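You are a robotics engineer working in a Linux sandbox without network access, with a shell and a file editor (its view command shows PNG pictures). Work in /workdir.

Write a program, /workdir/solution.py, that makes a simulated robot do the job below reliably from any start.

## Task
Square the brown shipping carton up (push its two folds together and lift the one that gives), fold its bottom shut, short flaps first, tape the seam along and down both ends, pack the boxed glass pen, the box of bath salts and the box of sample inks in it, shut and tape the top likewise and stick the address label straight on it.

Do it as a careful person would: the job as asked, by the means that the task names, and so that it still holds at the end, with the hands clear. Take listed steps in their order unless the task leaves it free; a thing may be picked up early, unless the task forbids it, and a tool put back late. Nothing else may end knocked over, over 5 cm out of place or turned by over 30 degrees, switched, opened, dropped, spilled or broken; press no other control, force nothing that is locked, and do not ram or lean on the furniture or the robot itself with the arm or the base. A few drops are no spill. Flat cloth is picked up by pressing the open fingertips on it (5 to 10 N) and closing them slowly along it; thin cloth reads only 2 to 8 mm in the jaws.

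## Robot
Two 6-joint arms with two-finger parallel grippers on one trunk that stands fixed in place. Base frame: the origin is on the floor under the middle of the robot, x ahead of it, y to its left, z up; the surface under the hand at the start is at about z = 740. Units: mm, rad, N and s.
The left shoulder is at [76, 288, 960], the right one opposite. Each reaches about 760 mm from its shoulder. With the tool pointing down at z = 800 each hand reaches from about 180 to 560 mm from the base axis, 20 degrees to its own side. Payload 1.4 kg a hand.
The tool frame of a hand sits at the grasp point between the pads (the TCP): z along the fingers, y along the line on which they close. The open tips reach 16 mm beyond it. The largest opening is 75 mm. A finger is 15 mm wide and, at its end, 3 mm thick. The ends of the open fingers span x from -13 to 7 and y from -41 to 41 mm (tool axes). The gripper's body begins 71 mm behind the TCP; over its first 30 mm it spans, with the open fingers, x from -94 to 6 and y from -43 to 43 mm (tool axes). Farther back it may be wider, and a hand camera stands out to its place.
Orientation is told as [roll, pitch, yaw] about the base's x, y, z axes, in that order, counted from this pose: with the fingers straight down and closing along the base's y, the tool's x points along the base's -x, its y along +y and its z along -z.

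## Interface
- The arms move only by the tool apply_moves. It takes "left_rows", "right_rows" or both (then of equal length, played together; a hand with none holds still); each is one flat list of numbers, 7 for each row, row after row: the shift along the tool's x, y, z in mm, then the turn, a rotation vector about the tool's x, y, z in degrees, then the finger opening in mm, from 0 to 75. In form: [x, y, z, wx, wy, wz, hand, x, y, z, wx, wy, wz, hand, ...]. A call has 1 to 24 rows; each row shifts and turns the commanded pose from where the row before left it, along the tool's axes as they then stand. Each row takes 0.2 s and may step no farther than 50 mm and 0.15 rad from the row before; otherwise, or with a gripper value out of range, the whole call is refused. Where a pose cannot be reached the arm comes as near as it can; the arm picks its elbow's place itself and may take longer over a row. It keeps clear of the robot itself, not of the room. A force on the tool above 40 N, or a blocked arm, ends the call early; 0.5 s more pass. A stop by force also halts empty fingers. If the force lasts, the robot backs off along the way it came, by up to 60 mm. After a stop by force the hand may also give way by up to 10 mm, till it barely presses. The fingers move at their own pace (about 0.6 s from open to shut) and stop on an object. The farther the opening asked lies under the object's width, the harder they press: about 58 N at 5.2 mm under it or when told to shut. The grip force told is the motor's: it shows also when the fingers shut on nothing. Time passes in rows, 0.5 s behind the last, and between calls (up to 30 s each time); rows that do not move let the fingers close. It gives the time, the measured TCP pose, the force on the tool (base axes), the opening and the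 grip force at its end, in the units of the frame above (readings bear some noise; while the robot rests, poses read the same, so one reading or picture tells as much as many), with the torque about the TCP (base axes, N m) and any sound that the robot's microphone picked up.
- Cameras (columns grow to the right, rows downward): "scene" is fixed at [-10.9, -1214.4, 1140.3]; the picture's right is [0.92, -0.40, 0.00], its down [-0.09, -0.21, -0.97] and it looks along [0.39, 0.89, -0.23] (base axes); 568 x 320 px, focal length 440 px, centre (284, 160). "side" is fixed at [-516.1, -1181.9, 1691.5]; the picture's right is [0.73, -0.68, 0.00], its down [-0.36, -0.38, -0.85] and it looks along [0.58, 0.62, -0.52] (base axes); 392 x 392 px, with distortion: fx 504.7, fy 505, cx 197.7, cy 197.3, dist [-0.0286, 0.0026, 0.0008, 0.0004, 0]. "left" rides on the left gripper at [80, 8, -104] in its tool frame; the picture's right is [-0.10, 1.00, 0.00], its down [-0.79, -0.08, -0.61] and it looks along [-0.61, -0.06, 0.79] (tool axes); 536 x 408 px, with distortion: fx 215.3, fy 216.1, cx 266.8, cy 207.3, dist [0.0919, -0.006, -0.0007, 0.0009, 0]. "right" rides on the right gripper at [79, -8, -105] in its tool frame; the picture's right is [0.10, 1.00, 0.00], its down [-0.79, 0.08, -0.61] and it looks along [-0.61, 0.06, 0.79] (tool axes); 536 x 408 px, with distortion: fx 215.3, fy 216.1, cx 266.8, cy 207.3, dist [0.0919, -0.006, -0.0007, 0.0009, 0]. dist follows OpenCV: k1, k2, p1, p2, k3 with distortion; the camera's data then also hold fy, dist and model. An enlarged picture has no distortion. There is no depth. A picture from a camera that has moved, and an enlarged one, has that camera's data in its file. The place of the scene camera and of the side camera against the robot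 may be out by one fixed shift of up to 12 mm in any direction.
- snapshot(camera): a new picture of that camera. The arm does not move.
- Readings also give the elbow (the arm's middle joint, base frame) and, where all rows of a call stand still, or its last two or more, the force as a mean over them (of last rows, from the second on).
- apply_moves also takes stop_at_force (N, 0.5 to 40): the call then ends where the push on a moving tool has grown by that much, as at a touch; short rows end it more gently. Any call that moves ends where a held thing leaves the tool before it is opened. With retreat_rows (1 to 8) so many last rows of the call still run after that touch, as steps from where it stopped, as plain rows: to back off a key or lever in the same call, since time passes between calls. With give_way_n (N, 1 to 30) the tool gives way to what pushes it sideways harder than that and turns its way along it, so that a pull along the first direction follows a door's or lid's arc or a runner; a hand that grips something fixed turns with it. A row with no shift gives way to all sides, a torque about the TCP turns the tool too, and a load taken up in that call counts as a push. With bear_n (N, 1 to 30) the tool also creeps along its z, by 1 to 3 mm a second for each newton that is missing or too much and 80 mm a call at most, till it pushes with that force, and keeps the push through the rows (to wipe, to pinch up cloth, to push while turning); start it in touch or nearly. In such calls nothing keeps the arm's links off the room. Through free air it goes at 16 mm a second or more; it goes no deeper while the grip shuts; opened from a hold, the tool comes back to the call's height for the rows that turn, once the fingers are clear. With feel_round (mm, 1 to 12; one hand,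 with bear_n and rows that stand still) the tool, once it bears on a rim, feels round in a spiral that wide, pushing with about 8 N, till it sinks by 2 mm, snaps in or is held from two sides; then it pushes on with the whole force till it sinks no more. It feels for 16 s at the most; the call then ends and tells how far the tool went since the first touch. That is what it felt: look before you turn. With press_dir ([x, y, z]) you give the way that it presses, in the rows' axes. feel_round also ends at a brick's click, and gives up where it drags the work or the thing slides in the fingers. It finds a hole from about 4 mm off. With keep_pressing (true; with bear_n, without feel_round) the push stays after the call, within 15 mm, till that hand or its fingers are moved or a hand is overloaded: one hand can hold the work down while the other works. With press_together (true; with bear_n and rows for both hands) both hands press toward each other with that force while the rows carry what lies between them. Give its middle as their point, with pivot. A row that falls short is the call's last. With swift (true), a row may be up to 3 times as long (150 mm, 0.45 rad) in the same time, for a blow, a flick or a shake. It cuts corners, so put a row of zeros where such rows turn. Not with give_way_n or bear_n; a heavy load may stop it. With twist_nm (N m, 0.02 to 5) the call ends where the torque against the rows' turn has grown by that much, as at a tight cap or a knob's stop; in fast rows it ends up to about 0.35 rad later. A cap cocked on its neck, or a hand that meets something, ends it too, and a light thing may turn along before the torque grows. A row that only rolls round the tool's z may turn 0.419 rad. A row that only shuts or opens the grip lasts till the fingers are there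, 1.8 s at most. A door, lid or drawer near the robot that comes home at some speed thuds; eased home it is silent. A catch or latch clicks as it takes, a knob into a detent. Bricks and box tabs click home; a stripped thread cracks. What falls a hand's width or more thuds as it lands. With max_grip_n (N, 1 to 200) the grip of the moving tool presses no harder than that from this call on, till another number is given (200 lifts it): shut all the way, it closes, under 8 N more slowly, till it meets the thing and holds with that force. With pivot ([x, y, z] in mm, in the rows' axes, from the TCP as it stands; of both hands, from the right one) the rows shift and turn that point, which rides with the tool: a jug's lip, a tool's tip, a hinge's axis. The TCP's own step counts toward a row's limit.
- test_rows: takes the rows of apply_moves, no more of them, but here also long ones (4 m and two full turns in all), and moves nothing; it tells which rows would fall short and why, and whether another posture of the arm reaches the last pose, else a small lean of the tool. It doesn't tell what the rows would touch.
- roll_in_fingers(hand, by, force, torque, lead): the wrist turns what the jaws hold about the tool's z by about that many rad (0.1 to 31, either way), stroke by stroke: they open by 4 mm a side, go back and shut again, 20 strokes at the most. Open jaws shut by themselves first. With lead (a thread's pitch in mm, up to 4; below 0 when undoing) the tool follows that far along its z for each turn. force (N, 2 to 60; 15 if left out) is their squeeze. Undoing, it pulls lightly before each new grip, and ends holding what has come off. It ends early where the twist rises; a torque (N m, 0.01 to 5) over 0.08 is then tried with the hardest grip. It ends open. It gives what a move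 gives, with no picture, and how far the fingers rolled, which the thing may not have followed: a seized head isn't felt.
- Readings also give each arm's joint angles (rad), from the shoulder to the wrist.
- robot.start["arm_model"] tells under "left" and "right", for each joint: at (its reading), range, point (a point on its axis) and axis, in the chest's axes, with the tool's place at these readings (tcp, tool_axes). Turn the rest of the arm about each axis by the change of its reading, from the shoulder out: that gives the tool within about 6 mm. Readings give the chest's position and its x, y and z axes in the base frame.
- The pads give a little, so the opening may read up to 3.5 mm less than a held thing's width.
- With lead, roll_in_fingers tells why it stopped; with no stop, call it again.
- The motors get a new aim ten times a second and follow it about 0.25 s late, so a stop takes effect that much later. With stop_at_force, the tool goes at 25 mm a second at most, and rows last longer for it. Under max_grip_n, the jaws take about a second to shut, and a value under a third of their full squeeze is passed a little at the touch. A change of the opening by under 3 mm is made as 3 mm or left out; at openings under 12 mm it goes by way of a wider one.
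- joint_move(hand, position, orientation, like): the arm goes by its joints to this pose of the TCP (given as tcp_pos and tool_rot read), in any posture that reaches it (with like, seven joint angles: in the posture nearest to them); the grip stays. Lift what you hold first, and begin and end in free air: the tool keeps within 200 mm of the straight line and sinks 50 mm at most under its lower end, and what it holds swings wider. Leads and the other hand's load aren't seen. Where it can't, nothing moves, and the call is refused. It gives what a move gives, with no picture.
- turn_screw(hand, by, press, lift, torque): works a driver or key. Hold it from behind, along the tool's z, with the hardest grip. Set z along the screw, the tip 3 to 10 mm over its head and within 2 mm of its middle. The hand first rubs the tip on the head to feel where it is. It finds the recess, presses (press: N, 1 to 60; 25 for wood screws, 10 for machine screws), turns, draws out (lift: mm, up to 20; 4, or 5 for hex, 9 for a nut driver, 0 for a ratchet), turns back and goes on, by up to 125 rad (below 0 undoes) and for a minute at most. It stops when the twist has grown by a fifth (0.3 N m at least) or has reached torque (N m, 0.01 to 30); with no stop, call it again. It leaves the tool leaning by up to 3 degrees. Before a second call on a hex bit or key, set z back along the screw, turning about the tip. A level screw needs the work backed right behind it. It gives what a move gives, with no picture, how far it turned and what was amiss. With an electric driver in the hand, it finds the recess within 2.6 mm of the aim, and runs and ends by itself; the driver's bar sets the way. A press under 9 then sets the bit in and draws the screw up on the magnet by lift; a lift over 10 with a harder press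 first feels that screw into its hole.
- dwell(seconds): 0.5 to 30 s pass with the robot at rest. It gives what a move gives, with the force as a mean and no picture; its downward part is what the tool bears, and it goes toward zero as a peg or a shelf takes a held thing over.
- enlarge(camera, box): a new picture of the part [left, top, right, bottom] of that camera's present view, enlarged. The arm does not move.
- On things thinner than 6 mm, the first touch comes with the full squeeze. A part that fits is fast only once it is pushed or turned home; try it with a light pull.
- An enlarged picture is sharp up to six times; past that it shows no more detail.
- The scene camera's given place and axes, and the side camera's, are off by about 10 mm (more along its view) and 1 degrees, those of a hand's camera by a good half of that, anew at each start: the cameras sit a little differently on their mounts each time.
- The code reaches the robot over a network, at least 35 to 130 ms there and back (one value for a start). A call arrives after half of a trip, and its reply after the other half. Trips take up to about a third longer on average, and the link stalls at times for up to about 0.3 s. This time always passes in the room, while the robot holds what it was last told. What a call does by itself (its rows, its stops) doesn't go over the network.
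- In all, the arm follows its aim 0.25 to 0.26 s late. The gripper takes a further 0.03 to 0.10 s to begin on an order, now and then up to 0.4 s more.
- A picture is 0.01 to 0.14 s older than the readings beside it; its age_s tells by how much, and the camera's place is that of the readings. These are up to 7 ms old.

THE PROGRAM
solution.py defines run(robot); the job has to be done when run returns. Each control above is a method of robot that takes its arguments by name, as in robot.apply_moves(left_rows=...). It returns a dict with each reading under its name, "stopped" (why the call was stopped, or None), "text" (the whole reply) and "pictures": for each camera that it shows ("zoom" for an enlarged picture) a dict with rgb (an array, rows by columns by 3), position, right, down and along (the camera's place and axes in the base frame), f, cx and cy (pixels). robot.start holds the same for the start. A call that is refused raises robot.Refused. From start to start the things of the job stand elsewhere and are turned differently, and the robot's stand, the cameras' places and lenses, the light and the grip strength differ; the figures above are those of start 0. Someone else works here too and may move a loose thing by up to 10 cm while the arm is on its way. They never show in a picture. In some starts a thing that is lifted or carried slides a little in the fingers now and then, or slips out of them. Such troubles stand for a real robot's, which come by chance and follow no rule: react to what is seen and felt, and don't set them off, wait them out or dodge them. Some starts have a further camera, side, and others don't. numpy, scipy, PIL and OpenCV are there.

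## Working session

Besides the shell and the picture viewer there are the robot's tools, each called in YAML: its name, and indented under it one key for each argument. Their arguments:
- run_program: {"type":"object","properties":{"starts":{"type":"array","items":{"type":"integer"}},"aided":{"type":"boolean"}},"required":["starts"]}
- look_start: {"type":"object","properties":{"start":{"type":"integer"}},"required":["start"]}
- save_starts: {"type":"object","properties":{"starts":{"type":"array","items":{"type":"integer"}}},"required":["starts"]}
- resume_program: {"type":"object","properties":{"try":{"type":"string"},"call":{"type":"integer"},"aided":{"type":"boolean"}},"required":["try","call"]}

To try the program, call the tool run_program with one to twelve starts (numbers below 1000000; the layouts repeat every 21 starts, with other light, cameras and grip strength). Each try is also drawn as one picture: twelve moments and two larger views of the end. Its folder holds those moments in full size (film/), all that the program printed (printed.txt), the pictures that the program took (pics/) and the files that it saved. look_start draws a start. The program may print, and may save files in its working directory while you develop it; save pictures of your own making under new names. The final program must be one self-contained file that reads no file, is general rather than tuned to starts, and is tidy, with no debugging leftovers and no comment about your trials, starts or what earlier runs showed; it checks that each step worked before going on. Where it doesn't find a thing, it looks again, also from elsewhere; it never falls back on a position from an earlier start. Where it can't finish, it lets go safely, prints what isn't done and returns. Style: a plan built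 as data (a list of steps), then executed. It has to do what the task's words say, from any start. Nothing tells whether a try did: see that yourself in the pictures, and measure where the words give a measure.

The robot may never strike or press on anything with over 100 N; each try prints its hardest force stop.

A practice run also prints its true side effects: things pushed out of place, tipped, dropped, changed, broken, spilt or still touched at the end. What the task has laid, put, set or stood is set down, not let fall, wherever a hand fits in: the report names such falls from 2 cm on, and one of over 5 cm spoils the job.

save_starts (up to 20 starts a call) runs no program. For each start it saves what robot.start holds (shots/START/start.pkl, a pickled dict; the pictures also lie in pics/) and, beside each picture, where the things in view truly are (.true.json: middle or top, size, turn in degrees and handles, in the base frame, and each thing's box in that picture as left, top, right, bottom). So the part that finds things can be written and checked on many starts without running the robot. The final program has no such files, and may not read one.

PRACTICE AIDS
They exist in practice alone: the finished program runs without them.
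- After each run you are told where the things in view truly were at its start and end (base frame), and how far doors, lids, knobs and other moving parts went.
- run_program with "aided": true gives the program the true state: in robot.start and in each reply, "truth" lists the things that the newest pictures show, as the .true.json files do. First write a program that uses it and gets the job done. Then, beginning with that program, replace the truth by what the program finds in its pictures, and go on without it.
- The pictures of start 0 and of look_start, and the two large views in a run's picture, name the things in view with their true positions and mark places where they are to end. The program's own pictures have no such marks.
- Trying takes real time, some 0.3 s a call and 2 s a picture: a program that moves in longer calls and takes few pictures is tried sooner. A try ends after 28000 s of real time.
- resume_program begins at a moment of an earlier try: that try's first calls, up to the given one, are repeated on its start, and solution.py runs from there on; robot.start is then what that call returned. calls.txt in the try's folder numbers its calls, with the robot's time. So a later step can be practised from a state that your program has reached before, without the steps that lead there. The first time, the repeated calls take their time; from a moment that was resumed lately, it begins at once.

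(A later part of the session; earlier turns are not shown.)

```bash
cd /workdir && ls && cat src/ORDER && wc -l src/*.py && ls runs | tail -15 && ls runs/101_start107 | head -50
```

```text
build.sh
dev
exp
pics
probe
runs
shots
solution.py
src
src_old_055
src_old_056
src_old_059
src_old_077
src_old_089
src_old_096
src_old_099
start0
surveys
tools
kin.py cam.py fit.py arm.py rig.py carton.py calib.py things.py sight.py handling.py carrying.py taping.py packing.py label.py job.py
   259 src/arm.py
   151 src/calib.py
   113 src/cam.py
   171 src/carrying.py
   103 src/carton.py
   147 src/fit.py
   387 src/handling.py
   473 src/job.py
   251 src/kin.py
   100 src/label.py
    61 src/packing.py
   397 src/rig.py
   281 src/sight.py
   123 src/taping.py
    94 src/things.py
  3111 total
096_start82
097_start101
097_start103
097_start65
097_start80
097_start82
098_start82
099_start0
100_start80
101_start105
101_start107
101_start112
101_start122
101_start124
101_start99
calls.txt
cases
ck_0051_s3.pkl
ck_0051_s4.pkl
ck_0097_s5.pkl
ck_0120_s6.pkl
ck_0137_s7.pkl
ck_0154_s8.pkl
ck_0173_s9.pkl
ck_0188_s10.pkl
ck_0232_s11.pkl
ck_0375_s12.pkl
ck_0458_s13.pkl
ck_0510_s14.pkl
ck_0588_s15.pkl
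ck_0667_s16.pkl
ck_0744_s17.pkl
film
film.png
joints.pkl
log.txt
looks
pics
printed.txt
solution.py
trace.txt
```

```bash
cd /workdir && cat src/job.py
```

```text
# ----------------------------------------------------------------------------------------------------------------------
# The job
# ----------------------------------------------------------------------------------------------------------------------

TAPING_GRASPS = [gun_grasp(True, lean) for lean in (-12, -6, 0)]
GUN_CHOICES = {(False, 30): 0, (False, 22): 0.5, (False, 14): 2, (False, 6): 5, (True, -12): 0, (True, -24): 0.3, (True, 0): 0.3, (True, 10): 2,
               (False, 35): 3, (False, 30, 10): 3, (False, 35, 12): 6, (False, 35, 20): 10, (False, 38, 26): 16, (False, 35, -12): 6}
GUN_GRASPS = [gun_grasp(*choice) for choice in GUN_CHOICES], list(GUN_CHOICES.values())
IDEAL_SITES = {SIDE: (410, -200, -5), BOTTOM: (430, -170, 3), TOP: (450, -165, 3)}
SLANTS = (40, 33)                                                 # by how much the carton may be turned for taping
SHIFTS = np.array(sorted(np.mgrid[-120:121:15, -165:76:15, 0:1].reshape(3, -1).T, key=lambda shift: np.hypot(shift[0], 1.3 * shift[1])))
TURNED_SHIFTS = (SHIFTS[:, None] + np.outer([0, -8, 8], Z)).reshape(-1, 3)
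UNSEEN = [Box(pose(), [0, -1100, 0], [1200, 500, TABLE + 80]), Box(pose(), [-300, 420, 0], [1200, 600, 2000]),
          Box(pose([550, 0, TABLE], rot(Y, 22)), [0, -650, 0], [300, 20, 310])]           # kept clear of till the room is known


CREASED = 40                                                      # the angle from which a flap counts as creased
NO_ROOM = "there is no room to work in"


def shut(carton):
    return carton.folded(WALLS, carton.up, 90)


def roomiest(sites, suits, leeways=(9, 4, 0)):
    """The first of these sites that suits even if the carton misses it by as much as may be."""
    misses = np.array([[1, 0.6, -0.25], [1, 0.6, 0.25], [-1, -0.6, 0]])
    suiting = tee(filter(suits, sites), len(leeways))
    return first((site for leeway, sites in zip(leeways, suiting) for site in sites if all(map(suits, site + leeway * misses))), NO_ROOM)


class Job:
    """For each step, a method that does it and one that tells whether it is done."""

    def __init__(self, robot):
        rig = self.rig = Rig(robot)
        self.calibration, self.sight, self.hands = Calibration(rig), Sight(rig), Handling(rig)
        self.carrying = Carrying(rig, self.sight)
        self.packing, self.taping, self.labelling = Packing(rig, self.carrying), Taping(rig, self.hands), Labelling(rig, self.hands)
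        self.goods = {thing.name: thing for thing in (boxed("pen", "purple", [200, 44, 33], 1.0), boxed("bath salts", "yellow", [100, 55, 40], 2.0),
                                                      boxed("inks", "teal", [80, 52, 45], 1.5))}
        self.gun, self.label = Gun(), Label()
        self.sites, self.slants = {}, {}                           # where the carton is squared and each end closed, how it is taped
        self.stands, self.landings = {}, {}                        # where it can be tumbled, where it shall be when an end has come up
        self.moved, self.packed, self.attempt = set(), set(), 0
        self.label_laid = self.label_pressed = False
        rig.obstacles["unseen"] = UNSEEN

    def see_carton(self):
        """The carton, looked at anew if it has been touched."""
        hands = self.hands
        if hands.guesses:
            hands.place_carton(self.sight.find_carton(hands.guesses, hands.bent))
            hands.guesses = []
        return hands.carton

    # Getting to know the place

    def find_mounts(self):
        for arm in self.rig.arms:
            if not arm.mounted and not arm.find_mount(self.rig.look(arm)):
                arm.find_mount(self.sight.scan(arm.name, (250, 600), (-400, 100)))

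    def mounts_found(self):
        return all(arm.mounted for arm in self.rig.arms)

    def calibrate(self):
        rig, calibration = self.rig, self.calibration
        for arm in (rig.right, rig.left):
            calibration.add(rig.look(arm))
        for arm in (rig.right, rig.left):
            rig.park(rig.other(arm))
            for _ in range(14):
                if calibration.count(arm) >= 8:
                    break
                view = calibration.next_view(arm) if calibration.views else None
                if view is None:
                    calibration.add(self.sight.scan(arm.name, (250, 700), (-500, 50)))
                else:
                    rig.travel(arm, view)
                    calibration.add(rig.look(arm))

    def calibrated(self):
        return all(self.calibration.count(arm) >= 7 for arm in self.rig.arms)

    def survey(self):
        sight = self.sight
        pictures = self.calibration.pictures() + [sight.scan(*area) for area in AREAS[:4]]
        carton = lying_carton(self.calibration.carton, 2)
        sight.table = table = find_table(pictures, carton.corners()[:, 0].min())
        self.rig.obstacles["room"] = room_boxes(table, first([find_board(pictures, table)], "the board with the instructions is not found"))
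        for thing in [self.label, self.gun, *self.goods.values()]:
            sight.search(thing, pictures)
        self.hands.place_carton(carton)
        self.calibration.views.clear()
        del self.rig.obstacles["unseen"]

    def surveyed(self):
        return self.hands.carton is not None

    # Making room

    def plan_taping(self, carton, grasps=TAPING_GRASPS):
        for grasp in grasps:
            with self.rig.right.supposing(**load_of(self.gun, grasp), grip=self.gun.width), self.rig.without(self.gun.name):
                strip = self.taping.plan(shut(carton), grasp)
            if strip:
                return strip
        return None

    def plan_closing(self, carton):
        """How to fold the long flaps, where the seam can be taped as well; or None."""
        return self.plan_taping(carton) and self.hands.plan_folding(carton.folded(SHORT_WALLS, carton.up, 90), LONG_WALLS)

    def suits_lying(self, carton):
        """Whether the carton can be squared and stood up from where it lies."""
        hands = self.hands
        return (self.sight.on_table(carton.frame[:3, 3], 70) and hands.plan_bending(carton, raising(2))
                and hands.plan_bending(carton, overbending(64)) and self.plan_tumble(carton, BOTTOM, 3))

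    def suits_closing(self, carton, slant, leeway):
        """Whether the standing carton can be closed at its site, also if it stands a little nearer or farther."""
        hands, slanted = self.hands, [carton.at([carton.site[0] + off, carton.site[1], slant]) for off in (0, -leeway, leeway)]
        return (self.sight.on_table(carton.frame[:3, 3], 90) and hands.has_room([carton, *slanted], 10) and all(map(self.plan_taping, slanted))
                and hands.plan_push(carton, slanted[0]) and hands.plan_folding(carton, SHORT_WALLS) and self.plan_closing(slanted[0]))

    def suits_tipping(self, carton):
        """Whether the carton, with its bottom shut and uppermost, can be laid on its side from where it stands."""
        return self.sight.on_table(carton.frame[:3, 3], 65) and self.plan_tumble(carton, TOP, 1)

    def suits_turning(self, carton):
        """Whether the carton, with its bottom shut, can be stood upright from where it lies."""
        return self.plan_turn(carton, [carton.at(carton.site, TOP)])

    def handover_spots(self, thing):
        """Places where a box may be set down for the right hand, and how awkward they are for it."""
        spots = np.array([thing.lying(x, y, yaw) for x in range(240, 541, 20) for y in range(-40, 181, 20) for yaw in range(0, 360, 15)])
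        spots = spots[self.carrying.room_at(thing, spots) > 10]
        return spots, self.carrying.rate(self.rig.right, thing, spots, packing_grasps(thing)).min(axis=1)

    def suits_packing(self, carton, spots):
        """Whether the right hand can pack the carton at its site, with so many places beside it to take each box from."""
        with self.rig.without(carton=carton.boxes()):
            return self.sight.on_table(carton.frame[:3, 3], 85) and self.hands.has_room([carton], 10) and all(
                (self.handover_spots(thing)[1] < 10).sum() >= spots and self.packing.plan(carton, thing, packing_grasps(thing)[0])
                for thing in self.goods.values())

    def choose_sites(self):
        """Chooses where the carton shall lie and stand, as if the gun and the goods were out of the way."""
        tube, sites, stands = Carton(np.eye(4)), self.sites, self.stands
        tray = tube.folded(WALLS, BOTTOM, 90)
        with self.rig.without(self.gun.name, *self.goods):
            for up, carton in ((TOP, tray), (BOTTOM, tube)):
                choices = ((site, slant, leeway) for leeway in (12, 0) for site in IDEAL_SITES[up] + SHIFTS for slant in SLANTS)
                sites[up], self.slants[up], _ = first((c for c in choices if self.suits_closing(carton.at(c[0], up), *c[1:])), NO_ROOM)
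            choices = (site for spots in (14, 2) for site in sites[TOP] + SHIFTS[:90] if self.suits_packing(tray.at(site, TOP), spots))
            self.landings = {BOTTOM: sites[BOTTOM], TOP: first(choices, NO_ROOM)}
            stands[TOP] = roomiest(self.landings[TOP] + TURNED_SHIFTS, lambda site: self.suits_turning(tray.at(site, SIDE)))
            stands[BOTTOM] = roomiest(sites[BOTTOM] + TURNED_SHIFTS, lambda site: self.suits_tipping(tray.at(site, BOTTOM)))
            sites[SIDE] = roomiest(IDEAL_SITES[SIDE] + TURNED_SHIFTS[:300], lambda site: self.suits_lying(tube.at(site, SIDE)), (16, 9, 4, 0))

    def sites_chosen(self):
        return SIDE in self.sites

    def crowding(self, thing, frames, spare=0):
        """For frames of a thing, by how many mm it reaches into the space that the hands need round the carton, with some to spare."""
        frames, balls, (xs, ys, _) = np.reshape(frames, (-1, 4, 4)), thing.balls(), np.transpose([*self.sites.values(), *self.stands.values(), *self.landings.values()])
        space = Box(pose(), [-500, ys.min() - 330, 0], [xs.max() + 180, ys.max() + 300, 2000])
        centres = balls[:, :3] @ frames[:, :3, :3].transpose(0, 2, 1) + frames[:, None, :3, 3]
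        return np.maximum((balls[:, 3] + spare - space.distance(centres)).max(axis=1), 0)

    def crowding_goods(self):
        return [thing for thing in self.goods.values() if thing.name not in self.moved and self.crowding(thing, thing.frame) > 0]

    def move_goods(self, thing, spots, costs, dragging):
        """The left hand takes a box to the best of these spots. Tells whether it can."""
        choices = np.array([(flipped, lean, roll) for flipped in (0, 1) for lean in range(-40, 41, 10) for roll in (0, -8, 8, -15, 15)])
        grasps, awkward = [box_grasp(thing, *choice) for choice in choices], np.abs(choices) ** [1, 1, 3] @ [0, 0.05, 0.007]
        if dragging and (self.carrying.rate(self.rig.left, thing, thing.frame, grasps) + awkward).min() > 12:
            self.carrying.drag(self.rig.left, thing, grasps, awkward)
        return self.carrying.move(self.rig.left, thing, grasps, awkward, spots, costs)

    def clear_goods(self):
        while self.crowding_goods():
            for dragging, thing in product((False, True), sorted(self.crowding_goods(), key=lambda thing: -thing.frame[1, 3])):
                spots = np.array([thing.lying(x, y, yaw) for x in range(240, 661, 30) for y in range(100, 431, 25) for yaw in range(0, 360, 30)])
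                if self.move_goods(thing, spots, self.crowding(thing, spots) / 3 - spots[:, 1, 3] / 60 + thing.span(spots, X) / 60, dragging):
                    self.moved.add(thing.name)
                    break
            else:
                raise Trouble("the goods cannot be moved out of the way")

    def goods_clear(self):
        return not self.crowding_goods()

    def lay_gun_ready(self):
        """Lays the gun out of the way and so that the right hand can take it in the grasp for taping."""
        gun, right = self.gun, self.rig.right
        spots = np.array([gun.lying(x, y, yaw) for x in range(300, 661, 30) for y in range(-800, -439, 30) for yaw in range(0, 360, 12)])
        costs = self.carrying.rate(right, gun, spots, TAPING_GRASPS).max(axis=1) + self.crowding(gun, spots) / 3 + self.crowding(gun, spots, 80) / 20
        if not self.carrying.move(right, gun, *GUN_GRASPS, spots, costs):
            raise Trouble("the tape gun cannot be laid ready")
        self.moved.add(gun.name)

    def gun_ready(self):
        gun = self.gun
        within_reach = np.isfinite(self.carrying.rate(self.rig.right, gun, gun.frame, TAPING_GRASPS)).all()
        return within_reach and (gun.name in self.moved or not self.crowding(gun, gun.frame))

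    def return_gun(self):
        spots = [nudged(self.gun.home, [x, y, yaw]) for x in (0, -12, 12) for y in (0, -12, 12) for yaw in (0, -8, 8)]
        costs = np.array([sum(gap(spot, self.gun.home)) for spot in spots])
        if not self.carrying.move(self.rig.right, self.gun, *GUN_GRASPS, spots, costs):
            raise Trouble("the tape gun cannot be put back")

    def gun_returned(self):
        return self.gun.home is None or np.less(gap(self.gun.frame, self.gun.home), (28, 15)).all()

    # Squaring the carton, and turning it

    def slide(self):
        self.hands.expect(self.hands.carton)
        carton = self.see_carton()
        goal = lying_carton(bed_of(carton.copy(corner=90).at(self.sites[SIDE])), carton.corner)
        self.hands.slide(first([self.hands.plan_slide(carton, goal)], "the hands cannot slide the carton"))

    def slid(self):
        carton = self.see_carton()
        near = np.less(gap(bed_of(carton), bed_of(carton.copy(corner=90).at(self.sites[SIDE]))), np.multiply([20, 6], 1 + self.attempt / 2)).all()
        return near and (self.attempt > 2 or self.suits_lying(lying_carton(bed_of(carton), 90)))

    def bend(self, phases):
        carton = self.see_carton()
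        self.hands.bend(first([self.hands.plan_bending(carton, phases(carton.corner))], "the hands cannot reach the carton's folds"))

    def open_up(self):
        if self.see_carton().corner < 8 and not self.slid():
            self.slide()
        self.bend(raising)

    def opened_up(self):
        return self.see_carton().corner > 50

    def square(self):
        self.bend(overbending if self.opened_up() else raising)

    def squared(self):
        return self.see_carton().corner > 85

    def slanted(self, end):
        return np.r_[self.sites[end][:2], self.slants[end]]

    def bring_nearer(self, site):
        """Pushes the standing carton toward a site or, where no push helps, carries it there."""
        def remoteness(carton):
            return np.linalg.norm((carton.site - site) * [1, 1, 2])

        hands, carton = self.hands, self.hands.carton
        goals = [carton.at(site + shift) for shift in SHIFTS[:13]]
        pushes = filter(None, (hands.plan_push(carton, goal) for goal in goals))
        push = next((push for push in pushes if remoteness(push.stages[-1]) < 0.85 * remoteness(carton)), None)
        if push:
            hands.push(push)
        else:
            hands.tumble(first((hands.plan_tumble(carton, goal) for goal in goals), "the hands cannot move the carton"))

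    def arrange(self, planner, site):
        """Brings the standing carton to a site, or near it to where the planner has a plan for it, and gives that plan."""
        def suits(site):
            there = carton.at(site)
            with self.rig.without(carton=there.boxes()):
                return self.sight.on_table(there.frame[:3, 3], 80) and self.hands.has_room([there]) and planner(there)

        for attempt in range(7):
            carton = self.see_carton()
            near = (np.abs(carton.site - site) < np.multiply([20, 20, 7], 1 + attempt / 3 + self.attempt / 2)).all()
            plan = near and planner(carton)
            if plan:
                return plan
            if near or not suits(site):
                site = roomiest(site + TURNED_SHIFTS, suits, (8, 0))
            self.bring_nearer(site)
        raise Trouble("the carton does not come to where the hands can work on it")

    def plan_turn(self, carton, goals):
        """How to tumble the carton so that it lands as the first of these goals that it can, or None."""
        return next(filter(None, (self.hands.plan_tumble(carton, goal) for goal in goals if self.sight.on_table(goal.frame[:3, 3], 85))), None)

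    def plan_tumble(self, carton, toward, choices=13):
        """How to give the carton the next quarter turn toward having an end uppermost, or None."""
        stand, landing = self.stands[toward], self.landings[toward]
        if carton.up == SIDE:
            sites = [*np.linspace(landing, stand, int(np.linalg.norm(landing - stand) / 20), False), *stand + SHIFTS[:choices]]
            goals = (carton.at(site, toward) for site in sites)
        else:
            goals = (goal for site in stand + SHIFTS[:choices] for goal in [carton.at(site, SIDE)] if toward == BOTTOM or self.suits_turning(goal))
        return self.plan_turn(carton, goals)

    def turn_over(self, up):
        """Tumbles the carton by quarter turns till this end of it is uppermost."""
        for _ in range(2):
            carton, planner = self.see_carton(), partial(self.plan_tumble, toward=up)
            if carton.up == SIDE and not self.squared():
                self.square()
            elif carton.up == SIDE:
                shapes = carton, carton.copy(corner=90)
                on_the_spot = (self.plan_turn(shape, (shape.at(site, up) for site in carton.site + TURNED_SHIFTS[:90])) for shape in shapes)
                self.hands.tumble(first(chain(map(planner, shapes), on_the_spot), "the hands cannot turn the carton over"))
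            elif carton.up != up:
                self.hands.tumble(self.arrange(planner, self.stands[carton.up]))

    def turned_over(self, up):
        return self.see_carton().up == up

    # Closing an end

    def flap_angles(self, walls, end):
        return [self.see_carton().flaps[wall, end] for wall in walls]

    def fold_short_flaps(self, end):
        self.hands.fold(self.arrange(partial(self.hands.plan_folding, walls=SHORT_WALLS), self.sites[end]))

    def short_flaps_folded(self, end):
        return min(self.flap_angles(SHORT_WALLS, end)) > 82

    def fold_long_flaps(self, end):
        folded = self.hands.fold(self.arrange(self.plan_closing, self.slanted(end)))
        if not folded and max(self.flap_angles(LONG_WALLS, end)) < CREASED / 2:
            self.fold_short_flaps(end)

    def long_flaps_folded(self, end):
        return min(self.flap_angles(LONG_WALLS, end)) > CREASED

    def tape(self, end):
        rig, gun = self.rig, self.gun
        if not self.long_flaps_folded(end):
            self.fold_long_flaps(end)
        if not self.gun_ready():
            self.lay_gun_ready()
        self.carrying.take(rig.right, gun, self.arrange(self.plan_taping, self.slanted(end)).grasp)
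        for _ in range(2):
            self.carrying.regard(rig.right)
            strip = first([self.plan_taping(self.hands.carton, [gun.grasp])], "the gun cannot be drawn over the carton")
            rig.travel(rig.right, strip.start)
        self.taping.tape(strip, shut(self.hands.carton))
        self.carrying.set_down(rig.right, gun.frame)

    def taped(self, end):
        if min(self.flap_angles(LONG_WALLS, end)) > 80:
            if self.sight.taped(self.hands.carton, lenient=self.attempt > 1):
                return True
            self.hands.expect(self.hands.carton.folded(LONG_WALLS, end, SET * 90))
        return False

    # Packing and labelling

    def pack(self, name):
        thing, right, carrying = self.goods[name], self.rig.right, self.carrying
        grasps = packing_grasps(thing)
        self.arrange(partial(self.packing.plan, thing=thing, grasp=grasps[0]), self.landings[TOP])
        if carrying.rate(right, thing, thing.frame, grasps).min() > 10:
            if not self.move_goods(thing, *self.handover_spots(thing), True):
                raise Trouble(f"the left hand cannot pass the {name} to the right one")
        carrying.take(right, thing, grasps[carrying.rate(right, thing, thing.frame, grasps).argmin()])
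        self.packing.lower(self.hands.carton, thing)
        self.hands.expect(self.hands.carton)
        if self.sight.inside(right, thing, self.hands.carton):
            self.packed.add(name)
        else:
            self.sight.search(thing)

    def is_packed(self, name):
        return name in self.packed

    def stick_label(self):
        rig, label, labelling = self.rig, self.label, self.labelling
        if self.label_laid and self.label_on_carton() is None:
            self.sight.search(label)
            self.label_laid = self.label_pressed = False
        if not self.label_laid:
            self.arrange(partial(labelling.plan, label=label.frame), self.slanted(TOP))
            rig.park(rig.right)
            self.sight.inspect(rig.left, label)
            plan = first([labelling.plan(self.hands.carton, label.frame)], "the label cannot be reached")
            labelling.take(plan.take)
            self.label_laid = True
            labelling.lay(plan.lay, plan.pin)
        self.hands.expect(self.hands.carton)
        labelling.dab(*first([labelling.plan_dabbing(self.hands.carton)], "the label cannot be pressed on"))
        self.label_pressed = True

    def label_on_carton(self):
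        """By how many degrees the label on the carton is askew, or None where it isn't seen there."""
        spot = seam_of(self.see_carton()) @ LABEL_SPOT
        for arm, elevations in product(self.rig.arms[::-1], ((60, 88), (40, 65))):
            frame = found_near(self.label, [self.rig.watch(arm, self.label.marks(spot)[0].corners(), (180, 260), elevations)], spot, 30)
            self.note("label seen", frame is not None and gap(frame, spot))
            if frame is not None:
                return gap(frame, spot)[1]
        return None

    def labelled(self):
        askew = self.label_on_carton() if self.label_pressed else None
        return askew is not None and askew < 10

    def let_go(self):
        self.carrying.recover()

    def hands_empty(self):
        return not self.carrying.loads

    def clear_hands(self):
        for arm in self.rig.arms:
            self.rig.park(arm)

    def hands_clear(self):
        return all(np.abs(arm.q - PARKED[arm.name]).max() < 0.3 for arm in self.rig.arms)


Step = namedtuple("Step", "name do done arguments", defaults=[()])
TRIES = 5


def closing(name, end):
    return [Step(f"fold the short flaps of the {name}", Job.fold_short_flaps, Job.short_flaps_folded, [end]),
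            Step(f"fold the long flaps of the {name}", Job.fold_long_flaps, Job.long_flaps_folded, [end]),
            Step(f"tape the {name}", Job.tape, Job.taped, [end])]


TIDYING = [Step("set down what the hands hold", Job.let_go, Job.hands_empty),
           Step("put the tape gun back", Job.return_gun, Job.gun_returned),
           Step("take the hands clear", Job.clear_hands, Job.hands_clear)]
PLAN = [Step("find how the cameras sit on the hands", Job.find_mounts, Job.mounts_found),
        Step("find the carton and calibrate the arms on it", Job.calibrate, Job.calibrated),
        Step("find the table and the things on it", Job.survey, Job.surveyed),
        Step("choose where to work", Job.choose_sites, Job.sites_chosen),
        Step("move the goods out of the way", Job.clear_goods, Job.goods_clear),
        Step("lay the tape gun ready", Job.lay_gun_ready, Job.gun_ready),
        Step("slide the flat carton to its site", Job.slide, Job.slid),
        Step("push the carton's folds together", Job.open_up, Job.opened_up),
        Step("square the carton", Job.square, Job.squared),
        Step("stand the carton bottom up", Job.turn_over, Job.turned_over, [BOTTOM]),
        *closing("bottom", BOTTOM),
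        Step("stand the carton upright", Job.turn_over, Job.turned_over, [TOP]),
        *(Step(f"pack the {name}", Job.pack, Job.is_packed, [name]) for name in SEATS),
        *closing("top", TOP),
        Step("stick the label on", Job.stick_label, Job.labelled)]


def work(job, step):
    """Does a step until its check is passed. Tells whether it was."""
    troubled, job.rig.wariness = False, 0.0
    for attempt in range(TRIES + 1):
        try:
            if troubled:
                job.carrying.recover()
            job.attempt, job.rig.squeeze, troubled = attempt, 1.5 * attempt * troubled, False
            if step.done(job, *step.arguments):
                return True
            if attempt < TRIES:
                step.do(job, *step.arguments)
        except Exception as trouble:
            print(f"{step.name}: {trouble}")
            troubled = True
    return False


def run(robot):
    job, undone = Job(robot), list(PLAN)
    while undone and work(job, undone[0]):
        undone.pop(0)
    undone += [step for step in TIDYING if not work(job, step)]
    print("Not done: " + "; ".join(step.name for step in undone) if undone else "Done.")
```

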